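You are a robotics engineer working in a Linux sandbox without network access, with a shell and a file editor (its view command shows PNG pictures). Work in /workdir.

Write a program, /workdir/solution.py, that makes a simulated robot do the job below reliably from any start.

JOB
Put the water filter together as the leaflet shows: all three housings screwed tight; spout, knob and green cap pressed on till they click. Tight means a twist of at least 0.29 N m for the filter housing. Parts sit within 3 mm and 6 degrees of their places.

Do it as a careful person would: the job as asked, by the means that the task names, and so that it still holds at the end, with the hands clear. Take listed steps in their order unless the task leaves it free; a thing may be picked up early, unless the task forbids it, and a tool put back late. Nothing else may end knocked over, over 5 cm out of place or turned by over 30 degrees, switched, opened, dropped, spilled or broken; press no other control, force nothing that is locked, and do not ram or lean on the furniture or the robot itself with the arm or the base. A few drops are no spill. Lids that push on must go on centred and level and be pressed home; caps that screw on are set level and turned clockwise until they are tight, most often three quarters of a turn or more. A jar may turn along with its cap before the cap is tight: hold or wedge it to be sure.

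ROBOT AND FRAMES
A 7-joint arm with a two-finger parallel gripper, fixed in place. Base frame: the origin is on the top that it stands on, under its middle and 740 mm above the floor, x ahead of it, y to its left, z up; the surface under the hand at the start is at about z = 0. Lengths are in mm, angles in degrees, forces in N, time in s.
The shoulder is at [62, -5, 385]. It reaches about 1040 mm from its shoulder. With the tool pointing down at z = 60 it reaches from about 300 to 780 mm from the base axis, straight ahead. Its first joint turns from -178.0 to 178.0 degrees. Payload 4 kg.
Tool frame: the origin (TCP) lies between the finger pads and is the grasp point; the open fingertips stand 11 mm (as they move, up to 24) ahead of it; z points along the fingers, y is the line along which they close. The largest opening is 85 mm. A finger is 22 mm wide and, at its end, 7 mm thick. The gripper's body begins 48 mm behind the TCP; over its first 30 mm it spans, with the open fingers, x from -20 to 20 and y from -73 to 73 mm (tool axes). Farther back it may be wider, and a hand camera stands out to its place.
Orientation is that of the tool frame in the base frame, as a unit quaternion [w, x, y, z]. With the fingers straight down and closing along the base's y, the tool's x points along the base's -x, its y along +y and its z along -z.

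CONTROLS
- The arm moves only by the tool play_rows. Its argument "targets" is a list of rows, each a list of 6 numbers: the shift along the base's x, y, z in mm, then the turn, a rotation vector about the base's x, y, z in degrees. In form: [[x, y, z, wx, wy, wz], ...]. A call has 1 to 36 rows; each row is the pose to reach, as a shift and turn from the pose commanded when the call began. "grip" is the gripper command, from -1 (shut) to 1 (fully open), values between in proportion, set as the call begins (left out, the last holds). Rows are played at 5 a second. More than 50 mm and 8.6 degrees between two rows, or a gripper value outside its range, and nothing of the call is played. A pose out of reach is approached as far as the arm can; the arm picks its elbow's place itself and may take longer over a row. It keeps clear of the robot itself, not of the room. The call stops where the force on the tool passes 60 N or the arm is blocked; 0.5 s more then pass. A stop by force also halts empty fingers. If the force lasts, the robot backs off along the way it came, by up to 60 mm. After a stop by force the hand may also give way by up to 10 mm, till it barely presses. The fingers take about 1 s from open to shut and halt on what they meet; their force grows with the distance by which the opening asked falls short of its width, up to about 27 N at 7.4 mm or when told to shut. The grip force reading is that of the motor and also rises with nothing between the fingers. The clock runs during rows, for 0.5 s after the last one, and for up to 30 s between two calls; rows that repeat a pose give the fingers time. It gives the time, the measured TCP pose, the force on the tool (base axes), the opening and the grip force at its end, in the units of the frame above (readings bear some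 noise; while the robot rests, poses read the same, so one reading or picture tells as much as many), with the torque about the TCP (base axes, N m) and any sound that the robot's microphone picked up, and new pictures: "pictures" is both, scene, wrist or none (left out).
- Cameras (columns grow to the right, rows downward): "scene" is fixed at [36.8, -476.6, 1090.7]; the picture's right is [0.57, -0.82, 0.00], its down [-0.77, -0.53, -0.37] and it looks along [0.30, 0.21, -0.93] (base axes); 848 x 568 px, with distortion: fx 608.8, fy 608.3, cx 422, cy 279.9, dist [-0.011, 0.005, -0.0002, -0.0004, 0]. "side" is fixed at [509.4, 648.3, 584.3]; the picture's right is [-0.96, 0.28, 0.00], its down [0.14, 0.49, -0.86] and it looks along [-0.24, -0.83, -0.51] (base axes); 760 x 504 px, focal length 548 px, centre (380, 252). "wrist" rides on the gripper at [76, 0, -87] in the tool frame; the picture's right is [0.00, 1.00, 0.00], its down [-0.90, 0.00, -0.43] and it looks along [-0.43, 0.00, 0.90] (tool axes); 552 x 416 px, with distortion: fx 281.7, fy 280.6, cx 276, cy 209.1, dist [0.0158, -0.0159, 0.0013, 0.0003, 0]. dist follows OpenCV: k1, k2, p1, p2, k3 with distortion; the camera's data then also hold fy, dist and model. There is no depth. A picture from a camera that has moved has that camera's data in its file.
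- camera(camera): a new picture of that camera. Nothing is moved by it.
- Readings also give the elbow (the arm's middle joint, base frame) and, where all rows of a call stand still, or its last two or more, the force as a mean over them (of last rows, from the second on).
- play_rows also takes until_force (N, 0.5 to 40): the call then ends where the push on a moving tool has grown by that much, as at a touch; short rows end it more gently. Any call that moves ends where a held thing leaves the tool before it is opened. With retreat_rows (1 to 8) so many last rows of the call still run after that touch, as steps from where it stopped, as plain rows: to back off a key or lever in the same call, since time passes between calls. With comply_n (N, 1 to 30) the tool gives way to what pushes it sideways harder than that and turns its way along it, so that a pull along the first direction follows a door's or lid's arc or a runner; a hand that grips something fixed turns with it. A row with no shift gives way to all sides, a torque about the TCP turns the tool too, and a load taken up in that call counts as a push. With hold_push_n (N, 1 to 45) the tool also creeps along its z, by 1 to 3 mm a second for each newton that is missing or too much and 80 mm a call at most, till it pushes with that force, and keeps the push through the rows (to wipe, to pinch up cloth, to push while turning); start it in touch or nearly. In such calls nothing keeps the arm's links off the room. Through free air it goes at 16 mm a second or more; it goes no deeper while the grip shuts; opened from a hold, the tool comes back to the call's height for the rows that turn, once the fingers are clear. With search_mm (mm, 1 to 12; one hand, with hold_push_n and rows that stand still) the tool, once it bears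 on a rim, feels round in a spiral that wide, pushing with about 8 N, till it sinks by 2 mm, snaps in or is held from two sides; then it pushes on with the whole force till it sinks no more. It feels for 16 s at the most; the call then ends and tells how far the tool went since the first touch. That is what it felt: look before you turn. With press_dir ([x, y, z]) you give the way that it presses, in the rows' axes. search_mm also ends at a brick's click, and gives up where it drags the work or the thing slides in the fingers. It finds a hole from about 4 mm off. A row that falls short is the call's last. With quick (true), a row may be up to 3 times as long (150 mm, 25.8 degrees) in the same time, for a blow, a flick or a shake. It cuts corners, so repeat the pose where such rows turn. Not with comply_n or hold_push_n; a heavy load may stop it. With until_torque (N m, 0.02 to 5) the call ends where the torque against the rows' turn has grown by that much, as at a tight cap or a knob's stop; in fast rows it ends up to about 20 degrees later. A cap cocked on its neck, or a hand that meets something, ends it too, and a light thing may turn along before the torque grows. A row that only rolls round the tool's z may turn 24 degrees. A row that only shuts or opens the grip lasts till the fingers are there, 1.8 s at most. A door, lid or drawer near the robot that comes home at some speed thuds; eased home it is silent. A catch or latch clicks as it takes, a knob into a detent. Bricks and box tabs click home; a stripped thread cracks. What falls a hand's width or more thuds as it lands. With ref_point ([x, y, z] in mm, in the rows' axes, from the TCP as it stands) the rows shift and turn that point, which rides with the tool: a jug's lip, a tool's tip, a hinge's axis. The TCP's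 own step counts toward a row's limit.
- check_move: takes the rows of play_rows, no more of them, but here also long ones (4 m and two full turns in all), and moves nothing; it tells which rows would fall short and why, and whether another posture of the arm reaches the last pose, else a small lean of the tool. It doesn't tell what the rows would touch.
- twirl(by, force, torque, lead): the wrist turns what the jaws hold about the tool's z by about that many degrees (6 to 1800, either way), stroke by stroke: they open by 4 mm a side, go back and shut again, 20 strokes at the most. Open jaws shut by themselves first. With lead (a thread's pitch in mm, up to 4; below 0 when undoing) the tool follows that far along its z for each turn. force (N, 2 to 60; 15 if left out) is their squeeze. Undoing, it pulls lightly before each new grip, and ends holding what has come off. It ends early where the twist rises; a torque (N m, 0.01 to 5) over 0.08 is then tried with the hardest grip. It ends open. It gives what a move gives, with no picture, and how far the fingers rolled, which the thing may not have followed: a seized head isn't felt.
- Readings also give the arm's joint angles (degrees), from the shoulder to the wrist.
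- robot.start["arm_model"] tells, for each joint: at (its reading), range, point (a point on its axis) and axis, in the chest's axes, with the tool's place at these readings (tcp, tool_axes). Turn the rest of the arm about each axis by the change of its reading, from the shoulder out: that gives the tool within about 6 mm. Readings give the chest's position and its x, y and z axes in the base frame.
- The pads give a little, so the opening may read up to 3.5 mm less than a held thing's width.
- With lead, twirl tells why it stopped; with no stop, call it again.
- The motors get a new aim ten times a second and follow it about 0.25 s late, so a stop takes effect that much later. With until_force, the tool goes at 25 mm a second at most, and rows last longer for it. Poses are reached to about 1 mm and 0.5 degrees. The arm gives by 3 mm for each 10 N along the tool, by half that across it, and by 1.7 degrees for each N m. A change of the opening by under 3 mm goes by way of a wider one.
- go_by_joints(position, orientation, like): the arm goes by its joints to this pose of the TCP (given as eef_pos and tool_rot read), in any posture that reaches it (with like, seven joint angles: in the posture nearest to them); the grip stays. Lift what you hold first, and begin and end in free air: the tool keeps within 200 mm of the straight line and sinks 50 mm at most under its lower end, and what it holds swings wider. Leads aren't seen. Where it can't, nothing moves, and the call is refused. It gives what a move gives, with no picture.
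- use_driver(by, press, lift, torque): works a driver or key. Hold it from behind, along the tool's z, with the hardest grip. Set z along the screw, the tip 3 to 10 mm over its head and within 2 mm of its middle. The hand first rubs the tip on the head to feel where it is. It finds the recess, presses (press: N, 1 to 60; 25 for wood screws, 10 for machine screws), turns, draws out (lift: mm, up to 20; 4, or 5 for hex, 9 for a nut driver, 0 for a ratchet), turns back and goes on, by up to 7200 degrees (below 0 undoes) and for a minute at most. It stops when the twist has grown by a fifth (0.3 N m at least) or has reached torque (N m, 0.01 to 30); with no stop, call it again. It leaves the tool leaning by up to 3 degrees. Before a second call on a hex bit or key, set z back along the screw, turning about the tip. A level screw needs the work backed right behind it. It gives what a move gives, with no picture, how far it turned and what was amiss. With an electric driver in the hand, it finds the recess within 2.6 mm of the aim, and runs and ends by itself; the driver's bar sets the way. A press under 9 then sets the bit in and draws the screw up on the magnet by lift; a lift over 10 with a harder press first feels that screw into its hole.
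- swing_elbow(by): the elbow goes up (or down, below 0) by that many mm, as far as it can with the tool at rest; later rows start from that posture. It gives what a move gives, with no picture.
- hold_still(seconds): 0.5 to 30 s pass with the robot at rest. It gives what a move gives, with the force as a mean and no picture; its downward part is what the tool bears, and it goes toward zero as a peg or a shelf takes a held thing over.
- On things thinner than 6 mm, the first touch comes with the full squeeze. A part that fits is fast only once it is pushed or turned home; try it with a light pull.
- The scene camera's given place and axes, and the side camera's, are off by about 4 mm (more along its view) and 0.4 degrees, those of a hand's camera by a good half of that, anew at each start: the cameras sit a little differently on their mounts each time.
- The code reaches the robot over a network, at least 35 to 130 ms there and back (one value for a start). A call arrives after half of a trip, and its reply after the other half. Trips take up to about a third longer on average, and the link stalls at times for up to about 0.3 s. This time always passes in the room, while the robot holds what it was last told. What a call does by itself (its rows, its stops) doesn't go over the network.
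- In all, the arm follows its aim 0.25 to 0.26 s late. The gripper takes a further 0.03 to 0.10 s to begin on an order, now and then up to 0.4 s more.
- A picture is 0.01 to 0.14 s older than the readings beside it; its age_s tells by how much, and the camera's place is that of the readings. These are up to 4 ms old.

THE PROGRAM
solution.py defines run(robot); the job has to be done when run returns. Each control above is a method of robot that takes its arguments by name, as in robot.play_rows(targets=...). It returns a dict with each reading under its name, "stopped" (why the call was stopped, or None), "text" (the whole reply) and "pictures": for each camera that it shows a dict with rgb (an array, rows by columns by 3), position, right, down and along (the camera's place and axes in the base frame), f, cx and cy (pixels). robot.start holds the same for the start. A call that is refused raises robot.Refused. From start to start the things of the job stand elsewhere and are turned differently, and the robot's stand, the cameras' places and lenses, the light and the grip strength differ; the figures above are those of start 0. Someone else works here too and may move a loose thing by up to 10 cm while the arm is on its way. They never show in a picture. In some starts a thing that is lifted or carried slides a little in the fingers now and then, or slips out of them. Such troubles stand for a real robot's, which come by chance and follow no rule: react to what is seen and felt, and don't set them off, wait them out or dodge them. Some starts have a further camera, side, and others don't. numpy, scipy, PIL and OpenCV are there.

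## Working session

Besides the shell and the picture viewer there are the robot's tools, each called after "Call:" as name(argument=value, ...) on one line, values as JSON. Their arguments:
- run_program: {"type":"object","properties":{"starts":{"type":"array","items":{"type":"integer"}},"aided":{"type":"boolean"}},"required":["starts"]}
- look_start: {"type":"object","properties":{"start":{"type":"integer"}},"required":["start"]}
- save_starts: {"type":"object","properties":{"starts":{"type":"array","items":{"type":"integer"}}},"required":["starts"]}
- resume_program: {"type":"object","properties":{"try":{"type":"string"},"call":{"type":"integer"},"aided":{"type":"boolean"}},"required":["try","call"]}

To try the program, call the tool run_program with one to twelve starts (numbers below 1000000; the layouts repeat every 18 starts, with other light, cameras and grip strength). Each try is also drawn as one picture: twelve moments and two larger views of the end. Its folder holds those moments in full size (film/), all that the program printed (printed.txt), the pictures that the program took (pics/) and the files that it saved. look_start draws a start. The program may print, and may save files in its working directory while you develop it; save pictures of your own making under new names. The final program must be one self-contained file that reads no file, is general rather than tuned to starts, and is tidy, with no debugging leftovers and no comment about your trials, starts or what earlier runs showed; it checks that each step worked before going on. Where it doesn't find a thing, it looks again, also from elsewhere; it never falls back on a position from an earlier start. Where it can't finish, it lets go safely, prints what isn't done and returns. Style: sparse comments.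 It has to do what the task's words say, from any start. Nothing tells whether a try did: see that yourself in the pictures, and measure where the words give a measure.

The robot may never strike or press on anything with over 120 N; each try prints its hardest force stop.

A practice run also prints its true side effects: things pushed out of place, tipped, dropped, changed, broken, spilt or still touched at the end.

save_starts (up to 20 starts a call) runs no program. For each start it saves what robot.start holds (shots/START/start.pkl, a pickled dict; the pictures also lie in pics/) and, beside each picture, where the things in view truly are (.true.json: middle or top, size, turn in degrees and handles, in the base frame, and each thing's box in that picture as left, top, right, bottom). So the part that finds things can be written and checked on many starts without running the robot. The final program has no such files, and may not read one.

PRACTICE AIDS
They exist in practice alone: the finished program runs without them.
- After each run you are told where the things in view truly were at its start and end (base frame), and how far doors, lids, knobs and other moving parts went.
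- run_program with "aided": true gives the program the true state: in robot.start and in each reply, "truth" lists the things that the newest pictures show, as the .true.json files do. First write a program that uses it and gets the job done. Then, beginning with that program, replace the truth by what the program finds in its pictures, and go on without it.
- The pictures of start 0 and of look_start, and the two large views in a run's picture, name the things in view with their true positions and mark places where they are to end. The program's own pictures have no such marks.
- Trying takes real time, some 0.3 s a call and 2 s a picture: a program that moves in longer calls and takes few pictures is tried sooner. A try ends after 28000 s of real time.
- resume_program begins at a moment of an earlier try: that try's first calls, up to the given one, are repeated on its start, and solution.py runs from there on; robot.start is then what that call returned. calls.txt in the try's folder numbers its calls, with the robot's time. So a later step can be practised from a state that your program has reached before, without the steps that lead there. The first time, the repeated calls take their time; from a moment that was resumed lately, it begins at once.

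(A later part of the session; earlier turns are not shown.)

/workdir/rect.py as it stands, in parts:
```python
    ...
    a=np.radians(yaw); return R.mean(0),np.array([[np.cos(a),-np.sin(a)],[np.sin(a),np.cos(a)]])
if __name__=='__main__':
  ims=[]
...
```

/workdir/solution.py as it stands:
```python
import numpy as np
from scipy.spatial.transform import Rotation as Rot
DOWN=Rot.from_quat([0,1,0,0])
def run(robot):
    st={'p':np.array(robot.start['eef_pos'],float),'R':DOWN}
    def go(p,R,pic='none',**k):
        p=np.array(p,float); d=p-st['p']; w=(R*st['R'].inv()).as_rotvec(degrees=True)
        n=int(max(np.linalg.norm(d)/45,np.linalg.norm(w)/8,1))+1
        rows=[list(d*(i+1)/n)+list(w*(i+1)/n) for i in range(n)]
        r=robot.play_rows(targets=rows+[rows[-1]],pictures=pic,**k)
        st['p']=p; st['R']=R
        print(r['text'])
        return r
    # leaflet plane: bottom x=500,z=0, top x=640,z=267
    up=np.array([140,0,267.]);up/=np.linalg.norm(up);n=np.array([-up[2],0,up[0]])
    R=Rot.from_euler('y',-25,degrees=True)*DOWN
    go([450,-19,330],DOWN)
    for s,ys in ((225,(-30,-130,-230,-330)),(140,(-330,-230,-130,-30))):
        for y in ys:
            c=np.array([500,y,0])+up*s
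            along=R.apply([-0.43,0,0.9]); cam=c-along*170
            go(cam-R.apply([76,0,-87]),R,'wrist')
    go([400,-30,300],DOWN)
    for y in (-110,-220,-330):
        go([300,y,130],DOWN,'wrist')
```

View /workdir/pics/a.png

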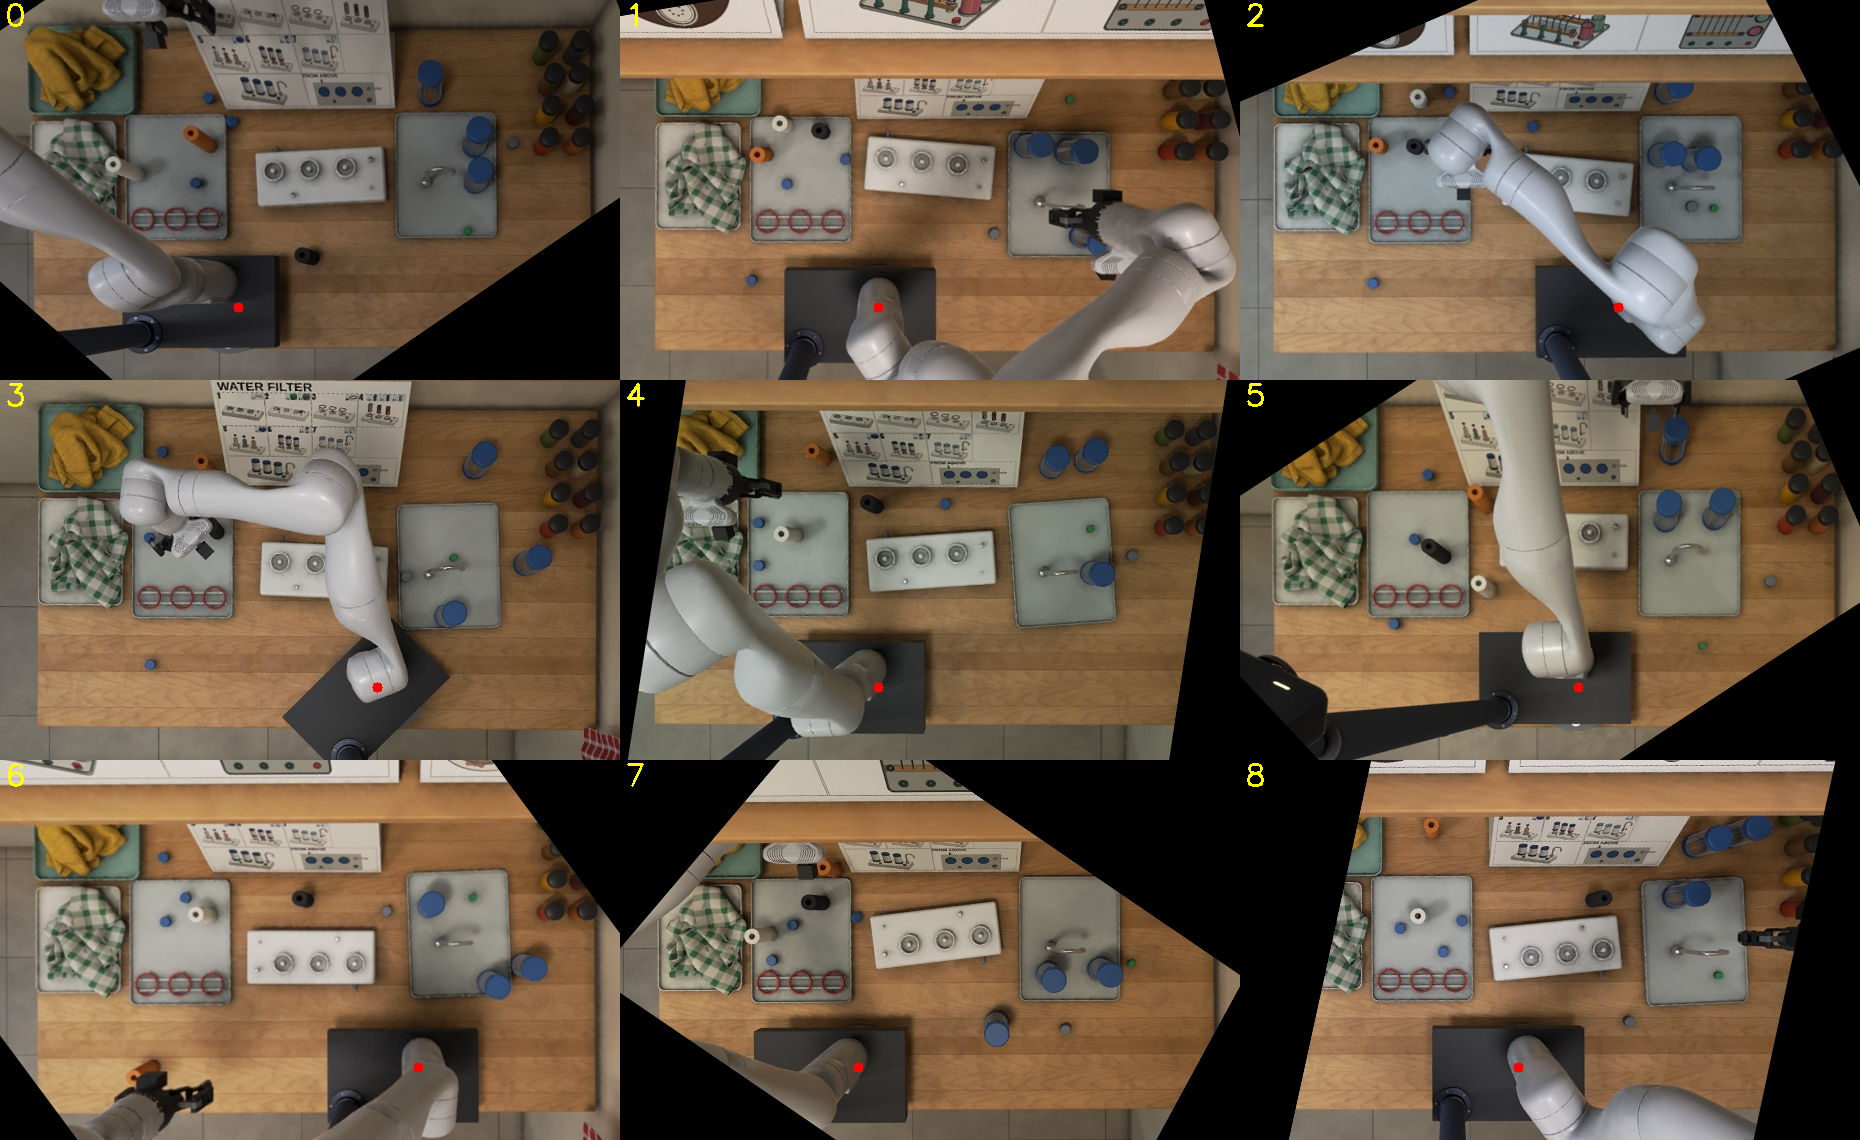

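View /workdir/pics/c.png

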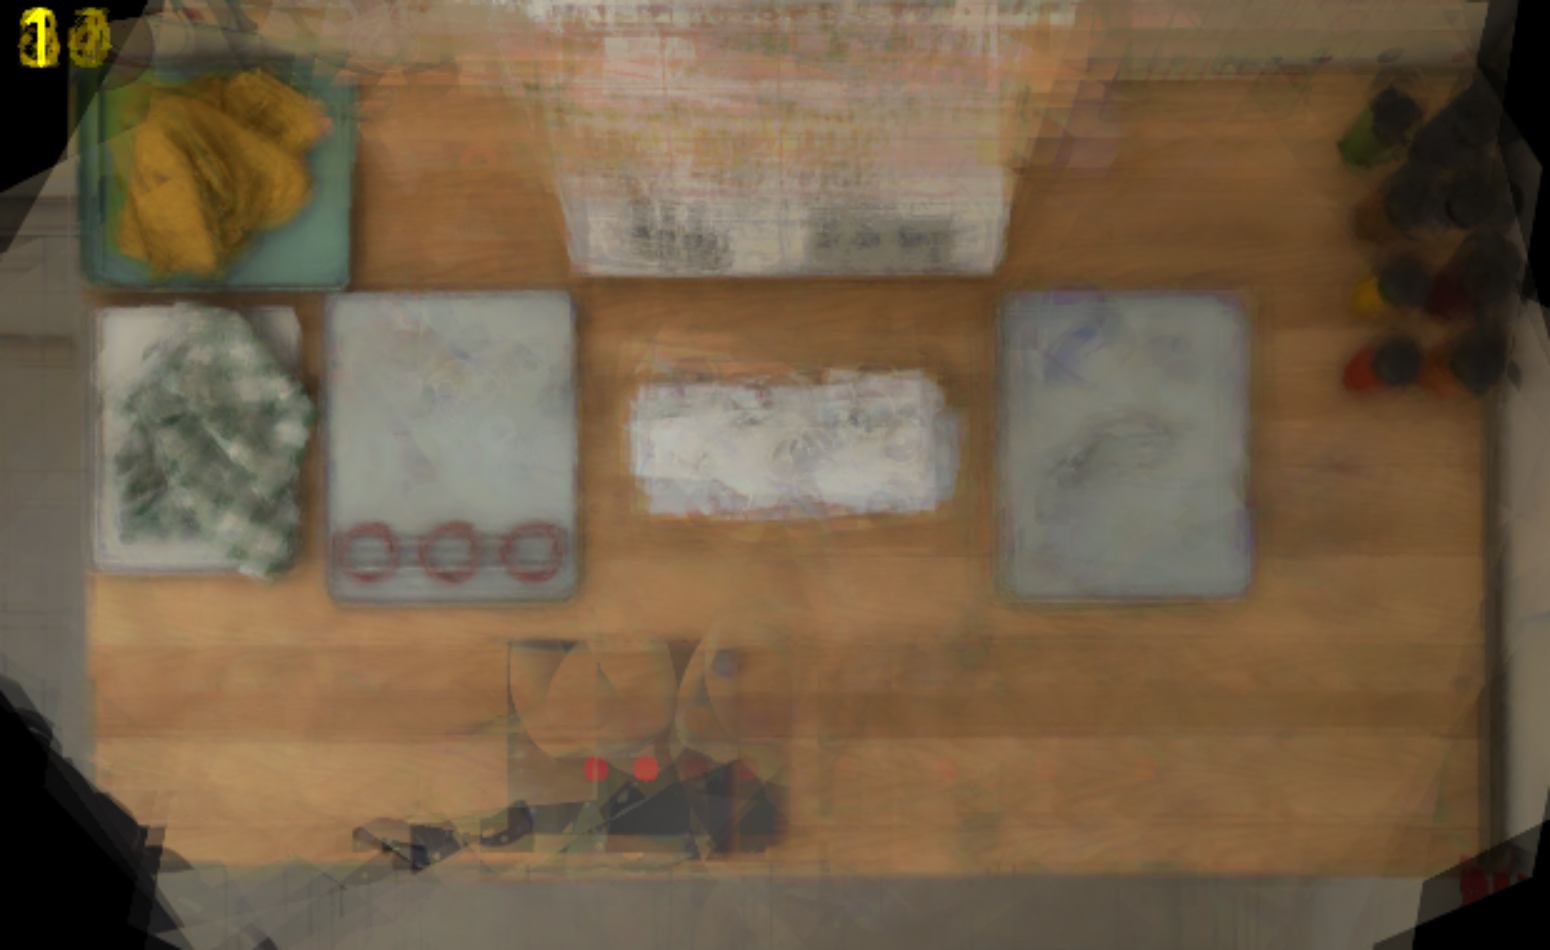

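```bash
cd /workdir; cat > explore_head.py <<'E'
import numpy as np, json
from scipy.spatial.transform import Rotation as Rot
DOWN=Rot.from_quat([0,1,0,0])
def ori(yaw,tilt=0): return Rot.from_euler('z',yaw,degrees=True)*Rot.from_euler('y',-tilt,degrees=True)*DOWN
class M:
    def __init__(s,robot):
        s.r=robot; q=robot.start['tool_rot']; s.p=np.array(robot.start['eef_pos'],float); s.R=Rot.from_quat(q[1:]+q[:1]); s.last=robot.start
    def go(s,p,R=None,pic='none',step=45,**k):
        R=s.R if R is None else R
        p=np.array(p,float); d=p-s.p; w=(R*s.R.inv()).as_rotvec(degrees=True)
        n=int(max(np.linalg.norm(d)/step,np.linalg.norm(w)/8,1))+1
        rows=[list(d*(i+1)/n)+list(w*(i+1)/n) for i in range(n)]
        r=s.r.play_rows(targets=rows+[rows[-1]],pictures=pic,**k)
        s.p=p; s.R=R; s.last=r
        s.show(r,p); return r
    def show(s,r,p=None):
        print(r['clock'],None if p is None else np.round(p,1),r['eef_pos'],r['tool_rot'],'F',r['ft_force'],'T',r['torque'],'gap',r['finger_gap'],r['grasp_force'],r['joint angles'],r['stopped'],{k:v for k,v in r.items() if k not in ('clock','eef_pos','tool_rot','ft_force','torque','finger_gap','grasp_force','joint angles','stopped','text','pictures','elbow','chest position','chest axes','truth') and not k.startswith('joints allow')})
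    def view(s,P,yaw,tilt=0,at=(10,0,45),pic='wrist'):
        R=ori(yaw,tilt); return s.go(np.array(P)-R.apply(at),R,pic)
E
cat explore_head.py > solution.py; cat >> solution.py <<'E'
def run(robot):
    m=M(robot)
    m.go([300,-250,250],ori(0))
    a=np.radians(-95);ex=np.array([np.cos(a),np.sin(a),0]);ey=np.array([-ex[1],ex[0],0]);c=np.array([363,-123,40.])
    for yaw in (0,-90,-180):
        m.view(c+ex*115,yaw,0,(10,0,50))
    m.view(c+ex*0,-180,0,(10,0,50))
    m.view(c-ex*80,-180,0,(10,0,50))
    m.view(c-ex*80,-90,0,(10,0,50))
    m.view(c-ex*80,0,0,(10,0,50))
    m.view(c-ex*80,0,40,(0,0,70))
    m.view(c,0,40,(0,0,70))
    m.view(c+ex*115,0,40,(0,0,70))
    m.go([300,-280,250],ori(0))
    m.view([191,-284,10],-50,0,(10,0,35))
    m.go([250,-300,200],ori(-60))
    m.view([269,-400,60],-80,45,(10,0,130))
    m.go([300,-280,300],ori(0))
    m.go([300,150,250],ori(20))
    m.view([219,195,14],20,0,(10,0,60))
    m.view([312,227,12],20,0,(10,0,35))
    m.view([312,227,12],20,40,(0,0,60))
    m.go([300,200,200],ori(20))
    m.view([385,280,96],20,0,(10,0,35))
    m.view([457,229,96],20,0,(10,0,35))
    m.view([441,139,96],20,0,(10,0,35))
    m.go([300,150,250],ori(20))
E
```

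```text
(no output)
```

Call:
run_program(starts=[1])

```text
start 1: the program ran to its end; ended at 56 s after 25 calls; force stops 0; side effects: none; picture: runs/004_start1/film.png
truly, at the start (base frame, mm): water filter base middle [363.0, -123.0, 29.0], turned -95.0 degrees; sealing ring middle [219.0, 276.0, 14.0], turned -90.0 degrees; sediment cartridge middle [457.0, 229.0, 50.0], turned 75.0 degrees; cartridge stopper middle [75.0, 314.0, 8.0], turned -57.0 degrees; sealing ring middle [219.0, 195.0, 14.0], turned -90.0 degrees; carbon cartridge middle [441.0, 139.0, 50.0], turned -100.0 degrees; cartridge stopper middle [373.0, 83.0, 13.0], turned -158.0 degrees; sealing ring middle [219.0, 114.0, 14.0], turned -90.0 degrees; mineral cartridge middle [385.0, 280.0, 50.0], turned 21.0 degrees; cartridge stopper middle [312.0, 227.0, 12.0], turned -100.0 degrees; filter housing middle [408.0, -363.0, 64.0], turned -11.0 degrees; filter housing middle [186.0, -500.0, 64.0], turned 95.0 degrees; filter housing middle [394.0, -463.0, 64.0], turned -60.0 degrees; filter spout middle [269.0, -424.0, 74.0], turned -90.0 degrees; flow knob middle [191.0, -284.0, 10.0], turned -71.0 degrees; vent cap middle [525.0, -472.0, 7.0], turned -119.0 degrees
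truly, at the end (base frame, mm): water filter base middle [363.0, -123.0, 29.0], turned -95.0 degrees; sealing ring middle [219.0, 276.0, 14.0], turned -90.0 degrees; sediment cartridge middle [457.0, 229.0, 50.0], turned 75.0 degrees; cartridge stopper middle [75.0, 314.0, 8.0], turned -57.0 degrees; sealing ring middle [219.0, 195.0, 14.0], turned -90.0 degrees; carbon cartridge middle [441.0, 139.0, 50.0], turned -100.0 degrees; cartridge stopper middle [373.0, 83.0, 13.0], turned -158.0 degrees; sealing ring middle [219.0, 114.0, 14.0], turned -90.0 degrees; mineral cartridge middle [385.0, 280.0, 50.0], turned 21.0 degrees; cartridge stopper middle [312.0, 227.0, 12.0], turned -100.0 degrees; filter housing middle [395.0, -380.0, 64.0], turned -6.0 degrees; filter housing middle [173.0, -534.0, 64.0], turned 103.0 degrees; filter housing middle [389.0, -480.0, 64.0], turned -55.0 degrees; filter spout middle [265.0, -452.0, 73.0], turned -83.0 degrees; flow knob middle [191.0, -284.0, 10.0], turned -71.0 degrees; vent cap middle [525.0, -472.0, 7.0], turned -119.0 degrees
0.01, -0.01, 0.02] gap 85.1 0.0 [-55.6, 32.6, 12.1, 82.3, -6.9, 65.8, -40.2] None {}
42.5 [300. 150. 250.] [292.2, -25.8, 248.7] [0.004, 0.714, -0.7, 0.001] F [0.9, -1.0, -0.4] T [-0.01, 0.0, -0.02] gap 85.1 0.1 [-10.9, 5.5, -5.2, 136.0, 1.5, 38.8, -84.3] None {}
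44.2 [228.4 198.4  74. ] [269.7, -10.1, 191.5] [0.004, 0.713, -0.701, 0.001] F [0.9, -0.8, 0.5] T [-0.04, -0.02, -0.01] gap 85.1 0.1 [-20.3, 14.9, -21.1, 144.8, 15.1, 22.3, -103.2] None {'out of reach, approached as far as the arm can': 'row 2 (row 2: joint 4 at its end (1 is at the shoulder); short by 15.0 mm and 0.0 degrees)'}
45.6 [321.4 230.4  47. ] [361.7, 23.1, 162.3] [0.005, 0.713, -0.701, 0.0] F [-0.2, 0.1, -0.2] T [0.0, -0.02, 0.03] gap 85.1 0.1 [-7.1, 27.3, -15.0, 131.1, 18.0, 23.9, -111.9] None {}
46.9 [275.8 213.8  58. ] [348.7, 16.6, 166.9] [-0.097, 0.709, -0.697, 0.046] F [0.7, 0.6, 0.0] T [-0.03, 0.01, 0.04] gap 85.1 0.0 [-11.9, 22.6, -12.7, 144.9, 20.8, 1.5, -109.0] None {'out of reach, approached as far as the arm can': 'row 3 (row 3: joint 4 at its end (1 is at the shoulder); short by 9.0 mm and 7.0 degrees)'}
49.3 [300. 200. 200.] [372.2, 1.2, 310.4] [0.214, 0.694, -0.68, -0.101] F [0.6, -0.8, 0.7] T [0.02, -0.02, -0.02] gap 85.1 0.1 [2.2, 26.8, -5.9, 97.3, 8.3, 83.0, -100.0] None {}
50.9 [394.4 283.4 131. ] [466.5, 84.1, 241.2] [0.216, 0.694, -0.68, -0.101] F [0.5, -0.3, 0.1] T [-0.02, 0.0, 0.01] gap 85.1 0.1 [10.7, 44.5, -5.6, 78.6, 6.2, 84.7, -106.6] None {}
53.0 [466.4 232.4 131. ] [511.0, 44.0, 244.0] [0.218, 0.695, -0.678, -0.102] F [-0.2, -0.4, 0.1] T [0.0, -0.02, 0.03] gap 85.1 0.1 [7.2, 48.7, -3.7, 68.9, 7.5, 90.0, -100.8] stopped in row 3: the arm was blocked (forearm on something outside); the commanded pose is now the measured one {'the forearm leant on something, up to 62 N': '', 'hardest press of base, trunk or arm so far': '50 N', 'stops so far': 1, 'stopped in row 3': 'the arm was blocked (forearm on something outside); the commanded pose is now the measured one'}
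54.4 [450.4 142.4 131. ] [495.1, -46.4, 242.7] [0.217, 0.694, -0.678, -0.103] F [0.5, -0.4, -0.3] T [-0.01, 0.0, -0.01] gap 85.1 0.0 [-0.5, 45.8, -1.5, 75.3, 10.1, 85.5, -92.6] None {'hardest press of base, trunk or arm so far': '50 N', 'stops so far': 1}
56.3 [300. 150. 250.] [342.6, -37.4, 364.1] [0.217, 0.695, -0.678, -0.102] F [-0.3, -0.6, -0.1] T [-0.01, 0.03, 0.0] gap 85.1 0.1 [-0.9, 19.3, -3.4, 98.0, 9.4, 89.4, -93.4] None {'hardest press of base, trunk or arm so far': '50 N', 'stops so far': 1}
```

```bash
cd /workdir; cut -c1-420 runs/004_start1/printed.txt | head -17; cat > mont.py <<'E'
import cv2,sys,glob,numpy as np,os
def mont(files,out,cols=3,scale=1.2,crop=None):
    ims=[]
    for f in files:
        i=cv2.imread(f)
        if crop: i=i[crop[1]:crop[3],crop[0]:crop[2]]
        i=cv2.resize(i,None,fx=scale,fy=scale,interpolation=cv2.INTER_CUBIC)
        cv2.putText(i,os.path.basename(f)[:-4],(5,18),0,0.6,(0,255,255),1); ims.append(i)
    h=max(i.shape[0] for i in ims);w=max(i.shape[1] for i in ims)
    ims=[cv2.copyMakeBorder(i,0,h-i.shape[0],0,w-i.shape[1],0) for i in ims]
    while len(ims)%cols: ims.append(ims[0]*0)
    cv2.imwrite(out,np.vstack([np.hstack(ims[i:i+cols]) for i in range(0,len(ims),cols)]))
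if __name__=='__main__':
    f=sorted(glob.glob(sys.argv[1])); a,b=int(sys.argv[2]),int(sys.argv[3])
    print(len(f)); mont(f[a:b],'pics/a.png',int(sys.argv[4]) if len(sys.argv)>4 else 3,float(sys.argv[5]) if len(sys.argv)>5 else 1.2,[int(x) for x in sys.argv[6].split(',')] if len(sys.argv)>6 else None)
E
python3 mont.py 'runs/004_start1/pics/*wrist.png' 1 13
```

```text
1.6 [ 300. -250.  250.] [298.1, -250.1, 251.0] [0.0, 0.0, 1.0, -0.001] F [-0.9, 0.5, -0.4] T [0.04, 0.02, 0.0] gap 85.1 0.1 [-42.0, 17.4, 5.7, 118.6, -2.4, 44.1, -130.8] None {}
3.3 [ 363.  -237.6   90. ] [360.8, -237.0, 90.5] [-0.001, 0.0, 1.0, 0.0] F [-0.3, -0.6, 0.4] T [0.01, 0.0, -0.01] gap 85.1 0.1 [-36.2, 42.0, 3.1, 119.2, -6.3, 19.0, -135.5] None {}
6.5 [ 353.  -247.6   90. ] [353.3, -247.3, 89.1] [-0.001, 0.708, 0.706, -0.001] F [0.5, 0.7, -0.6] T [-0.02, -0.02, 0.01] gap 85.1 0.0 [-10.8, 49.4, 43.0, 120.2, -61.1, 36.2, -172.3] None {}
8.5 [ 343.  -237.6   90. ] [350.9, -244.9, 90.1] [0.0, 0.817, 0.577, -0.001] F [0.1, -0.3, 0.9] T [0.01, -0.02, 0.02] gap 85.1 0.1 [7.4, 90.6, 96.4, 121.3, -87.0, 95.7, -175.6] None {'out of reach, approached as far as the arm can': 'row 3 (row 3: joint 7 at its end (1 is at the shoulder); short by 0.0 mm and 3.0 degrees)'}
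9.4 [ 353. -123.   90.] [351.3, -232.6, 89.7] [-0.001, 0.815, 0.58, 0.0] F [-1.0, 0.3, -0.3] T [-0.03, 0.04, -0.02] gap 85.1 0.2 [9.1, 90.2, 96.0, 122.7, -86.8, 95.2, -175.4] None {'out of reach, approached as far as the arm can': 'row 1 (row 1: joint 7 at its end (1 is at the shoulder); short by 25.0 mm and 0.0 degrees)'}
10.2 [360.  -43.3  90. ] [351.9, -221.1, 89.8] [-0.001, 0.815, 0.58, 0.0] F [0.6, 0.5, 0.3] T [0.0, 0.0, 0.02] gap 85.1 0.1 [10.8, 90.9, 96.8, 123.9, -86.8, 96.1, -175.8] None {'out of reach, approached as far as the arm can': 'row 1 (row 1: joint 7 at its end (1 is at the shoulder); short by 29.0 mm and 0.0 degrees)'}
13.5 [370.  -53.3  90. ] [362.5, -230.1, 89.3] [0.0, 0.165, 0.986, 0.003] F [-0.1, -0.1, -0.7] T [-0.04, -0.01, 0.01] gap 85.1 0.1 [9.9, 89.9, 95.6, 121.2, -86.9, 95.1, -87.5] None {}
16.8 [380.  -43.3  90. ] [373.9, -219.9, 89.3] [-0.002, -0.583, 0.813, 0.002] F [-0.3, -0.8, 0.1] T [0.01, 0.05, -0.01] gap 85.1 0.0 [12.4, 90.2, 95.8, 120.6, -86.9, 95.0, -0.3] None {}
23.7 [325.  -43.3  93.6] [318.8, -220.7, 92.4] [0.276, -0.546, 0.765, -0.198] F [-0.8, 0.2, 0.2] T [0.02, -0.02, 0.01] gap 85.1 0.1 [-118.6, 88.6, -67.0, 145.1, -44.9, -42.9, 28.3] None {}
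25.0 [ 318.  -123.    93.6] [309.0, -301.3, 94.0] [0.276, -0.546, 0.765, -0.198] F [0.1, -0.4, 0.2] T [-0.01, -0.01, 0.03] gap 85.1 0.1 [-120.4, 75.2, -58.8, 131.5, -60.3, -18.8, 44.5] None {}
26.8 [ 308.  -237.6   93.6] [302.6, -415.1, 92.8] [0.274, -0.547, 0.765, -0.198] F [-0.3, 3.7, 1.4] T [-0.13, 0.06, -0.09] gap 85.1 0.0 [-101.2, 57.4, -25.2, 111.4, -59.1, 21.7, 35.3] None {}
29.1 [ 300. -280.  250.] [293.1, -458.3, 250.2] [-0.002, -0.581, 0.814, 0.0] F [-0.6, -0.4, 0.6] T [0.06, 0.0, 0.0] gap 85.1 0.0 [-41.2, 39.3, 36.9, 86.9, -25.2, 62.2, -25.3] None {}
31.3 [ 197.4 -291.7   45. ] [189.3, -468.8, 44.0] [-0.001, -0.186, 0.983, 0.0] F [-0.1, 0.1, -0.1] T [0.0, 0.02, 0.03] gap 85.1 0.1 [-53.1, 58.6, 34.6, 99.4, -50.4, 38.8, -42.5] None {}
32.9 [ 250. -300.  200.] [241.8, -475.9, 198.1] [0.0, -0.099, 0.995, 0.002] F [0.8, 0.6, 1.2] T [-0.01, 0.01, -0.02] gap 85.1 0.0 [-41.3, 46.9, 48.4, 91.3, -39.0, 60.1, -67.8] None {}
36.2 [ 254.3 -316.4  159. ] [247.8, -493.3, 158.6] [0.095, 0.071, 0.922, -0.368] F [-0.4, -0.5, 0.3] T [0.0, 0.0, 0.0] gap 85.1 0.1 [-79.2, 46.4, -23.4, 131.0, -33.4, -47.4, -84.8] None {}
39.5 [ 300. -280.  300.] [293.3, -456.2, 299.3] [-0.002, -0.581, 0.814, 0.001] F [2.0, 0.2, -0.6] T [0.01, -0.01, 0.02] gap 85.1 0.0 [-55.6, 32.6, 12.1, 82.3, -6.9, 65.8, -40.2] None {}
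42.5 [300. 150. 250.] [292.2, -25.8, 248.7] [0.004, 0.714, -0.7, 0.001] F [0.9, -1.0, -0.4] T [-0.01, 0.0, -0.02] gap 85.1 0.1 [-10.9, 5.5, -5.2, 136.0, 1.5, 38.8, -84.3] None {}
19
```

View /workdir/pics/a.png

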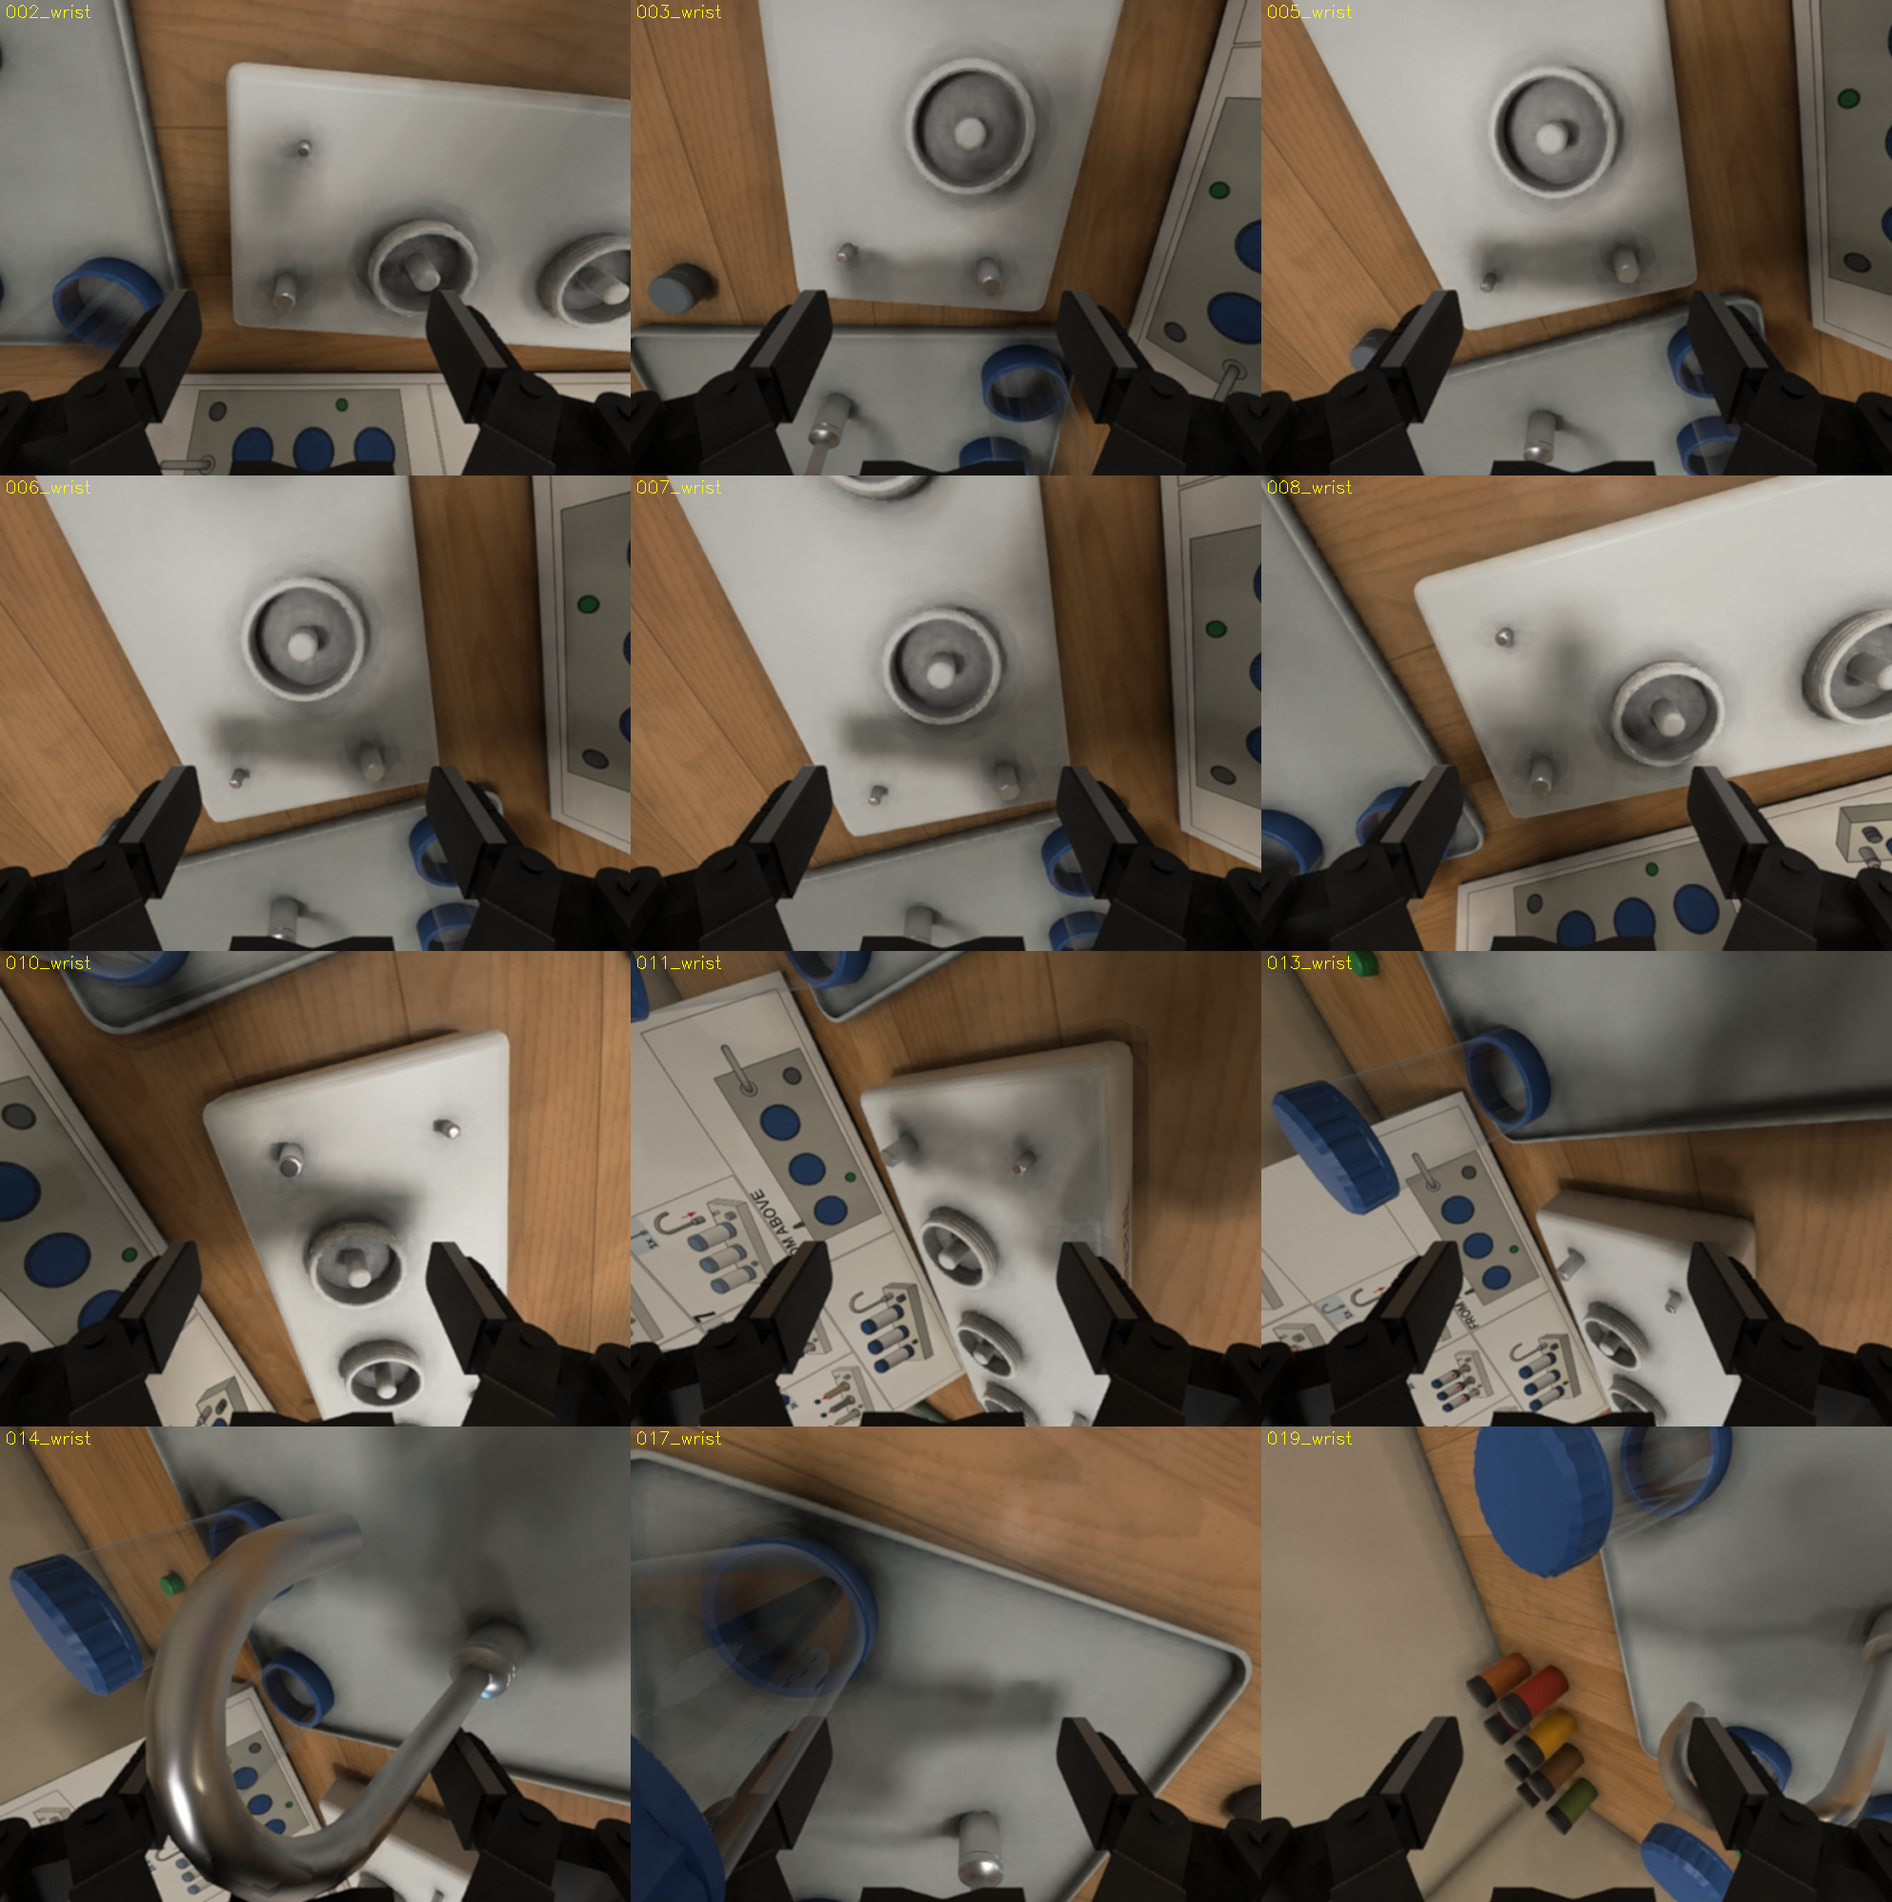

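```bash
cd /workdir; python3 -c "
import cv2,numpy as np
ims=[cv2.resize(cv2.imread(f'shots/{i}/pics/000_side.png'),(660,438)) for i in (0,1,2,3,4,5,6,7,9,12,14,16)]
cv2.imwrite('pics/a.png',np.vstack([np.hstack(ims[i:i+3]) for i in range(0,12,3)]))
"
```

```text
(no output)
```

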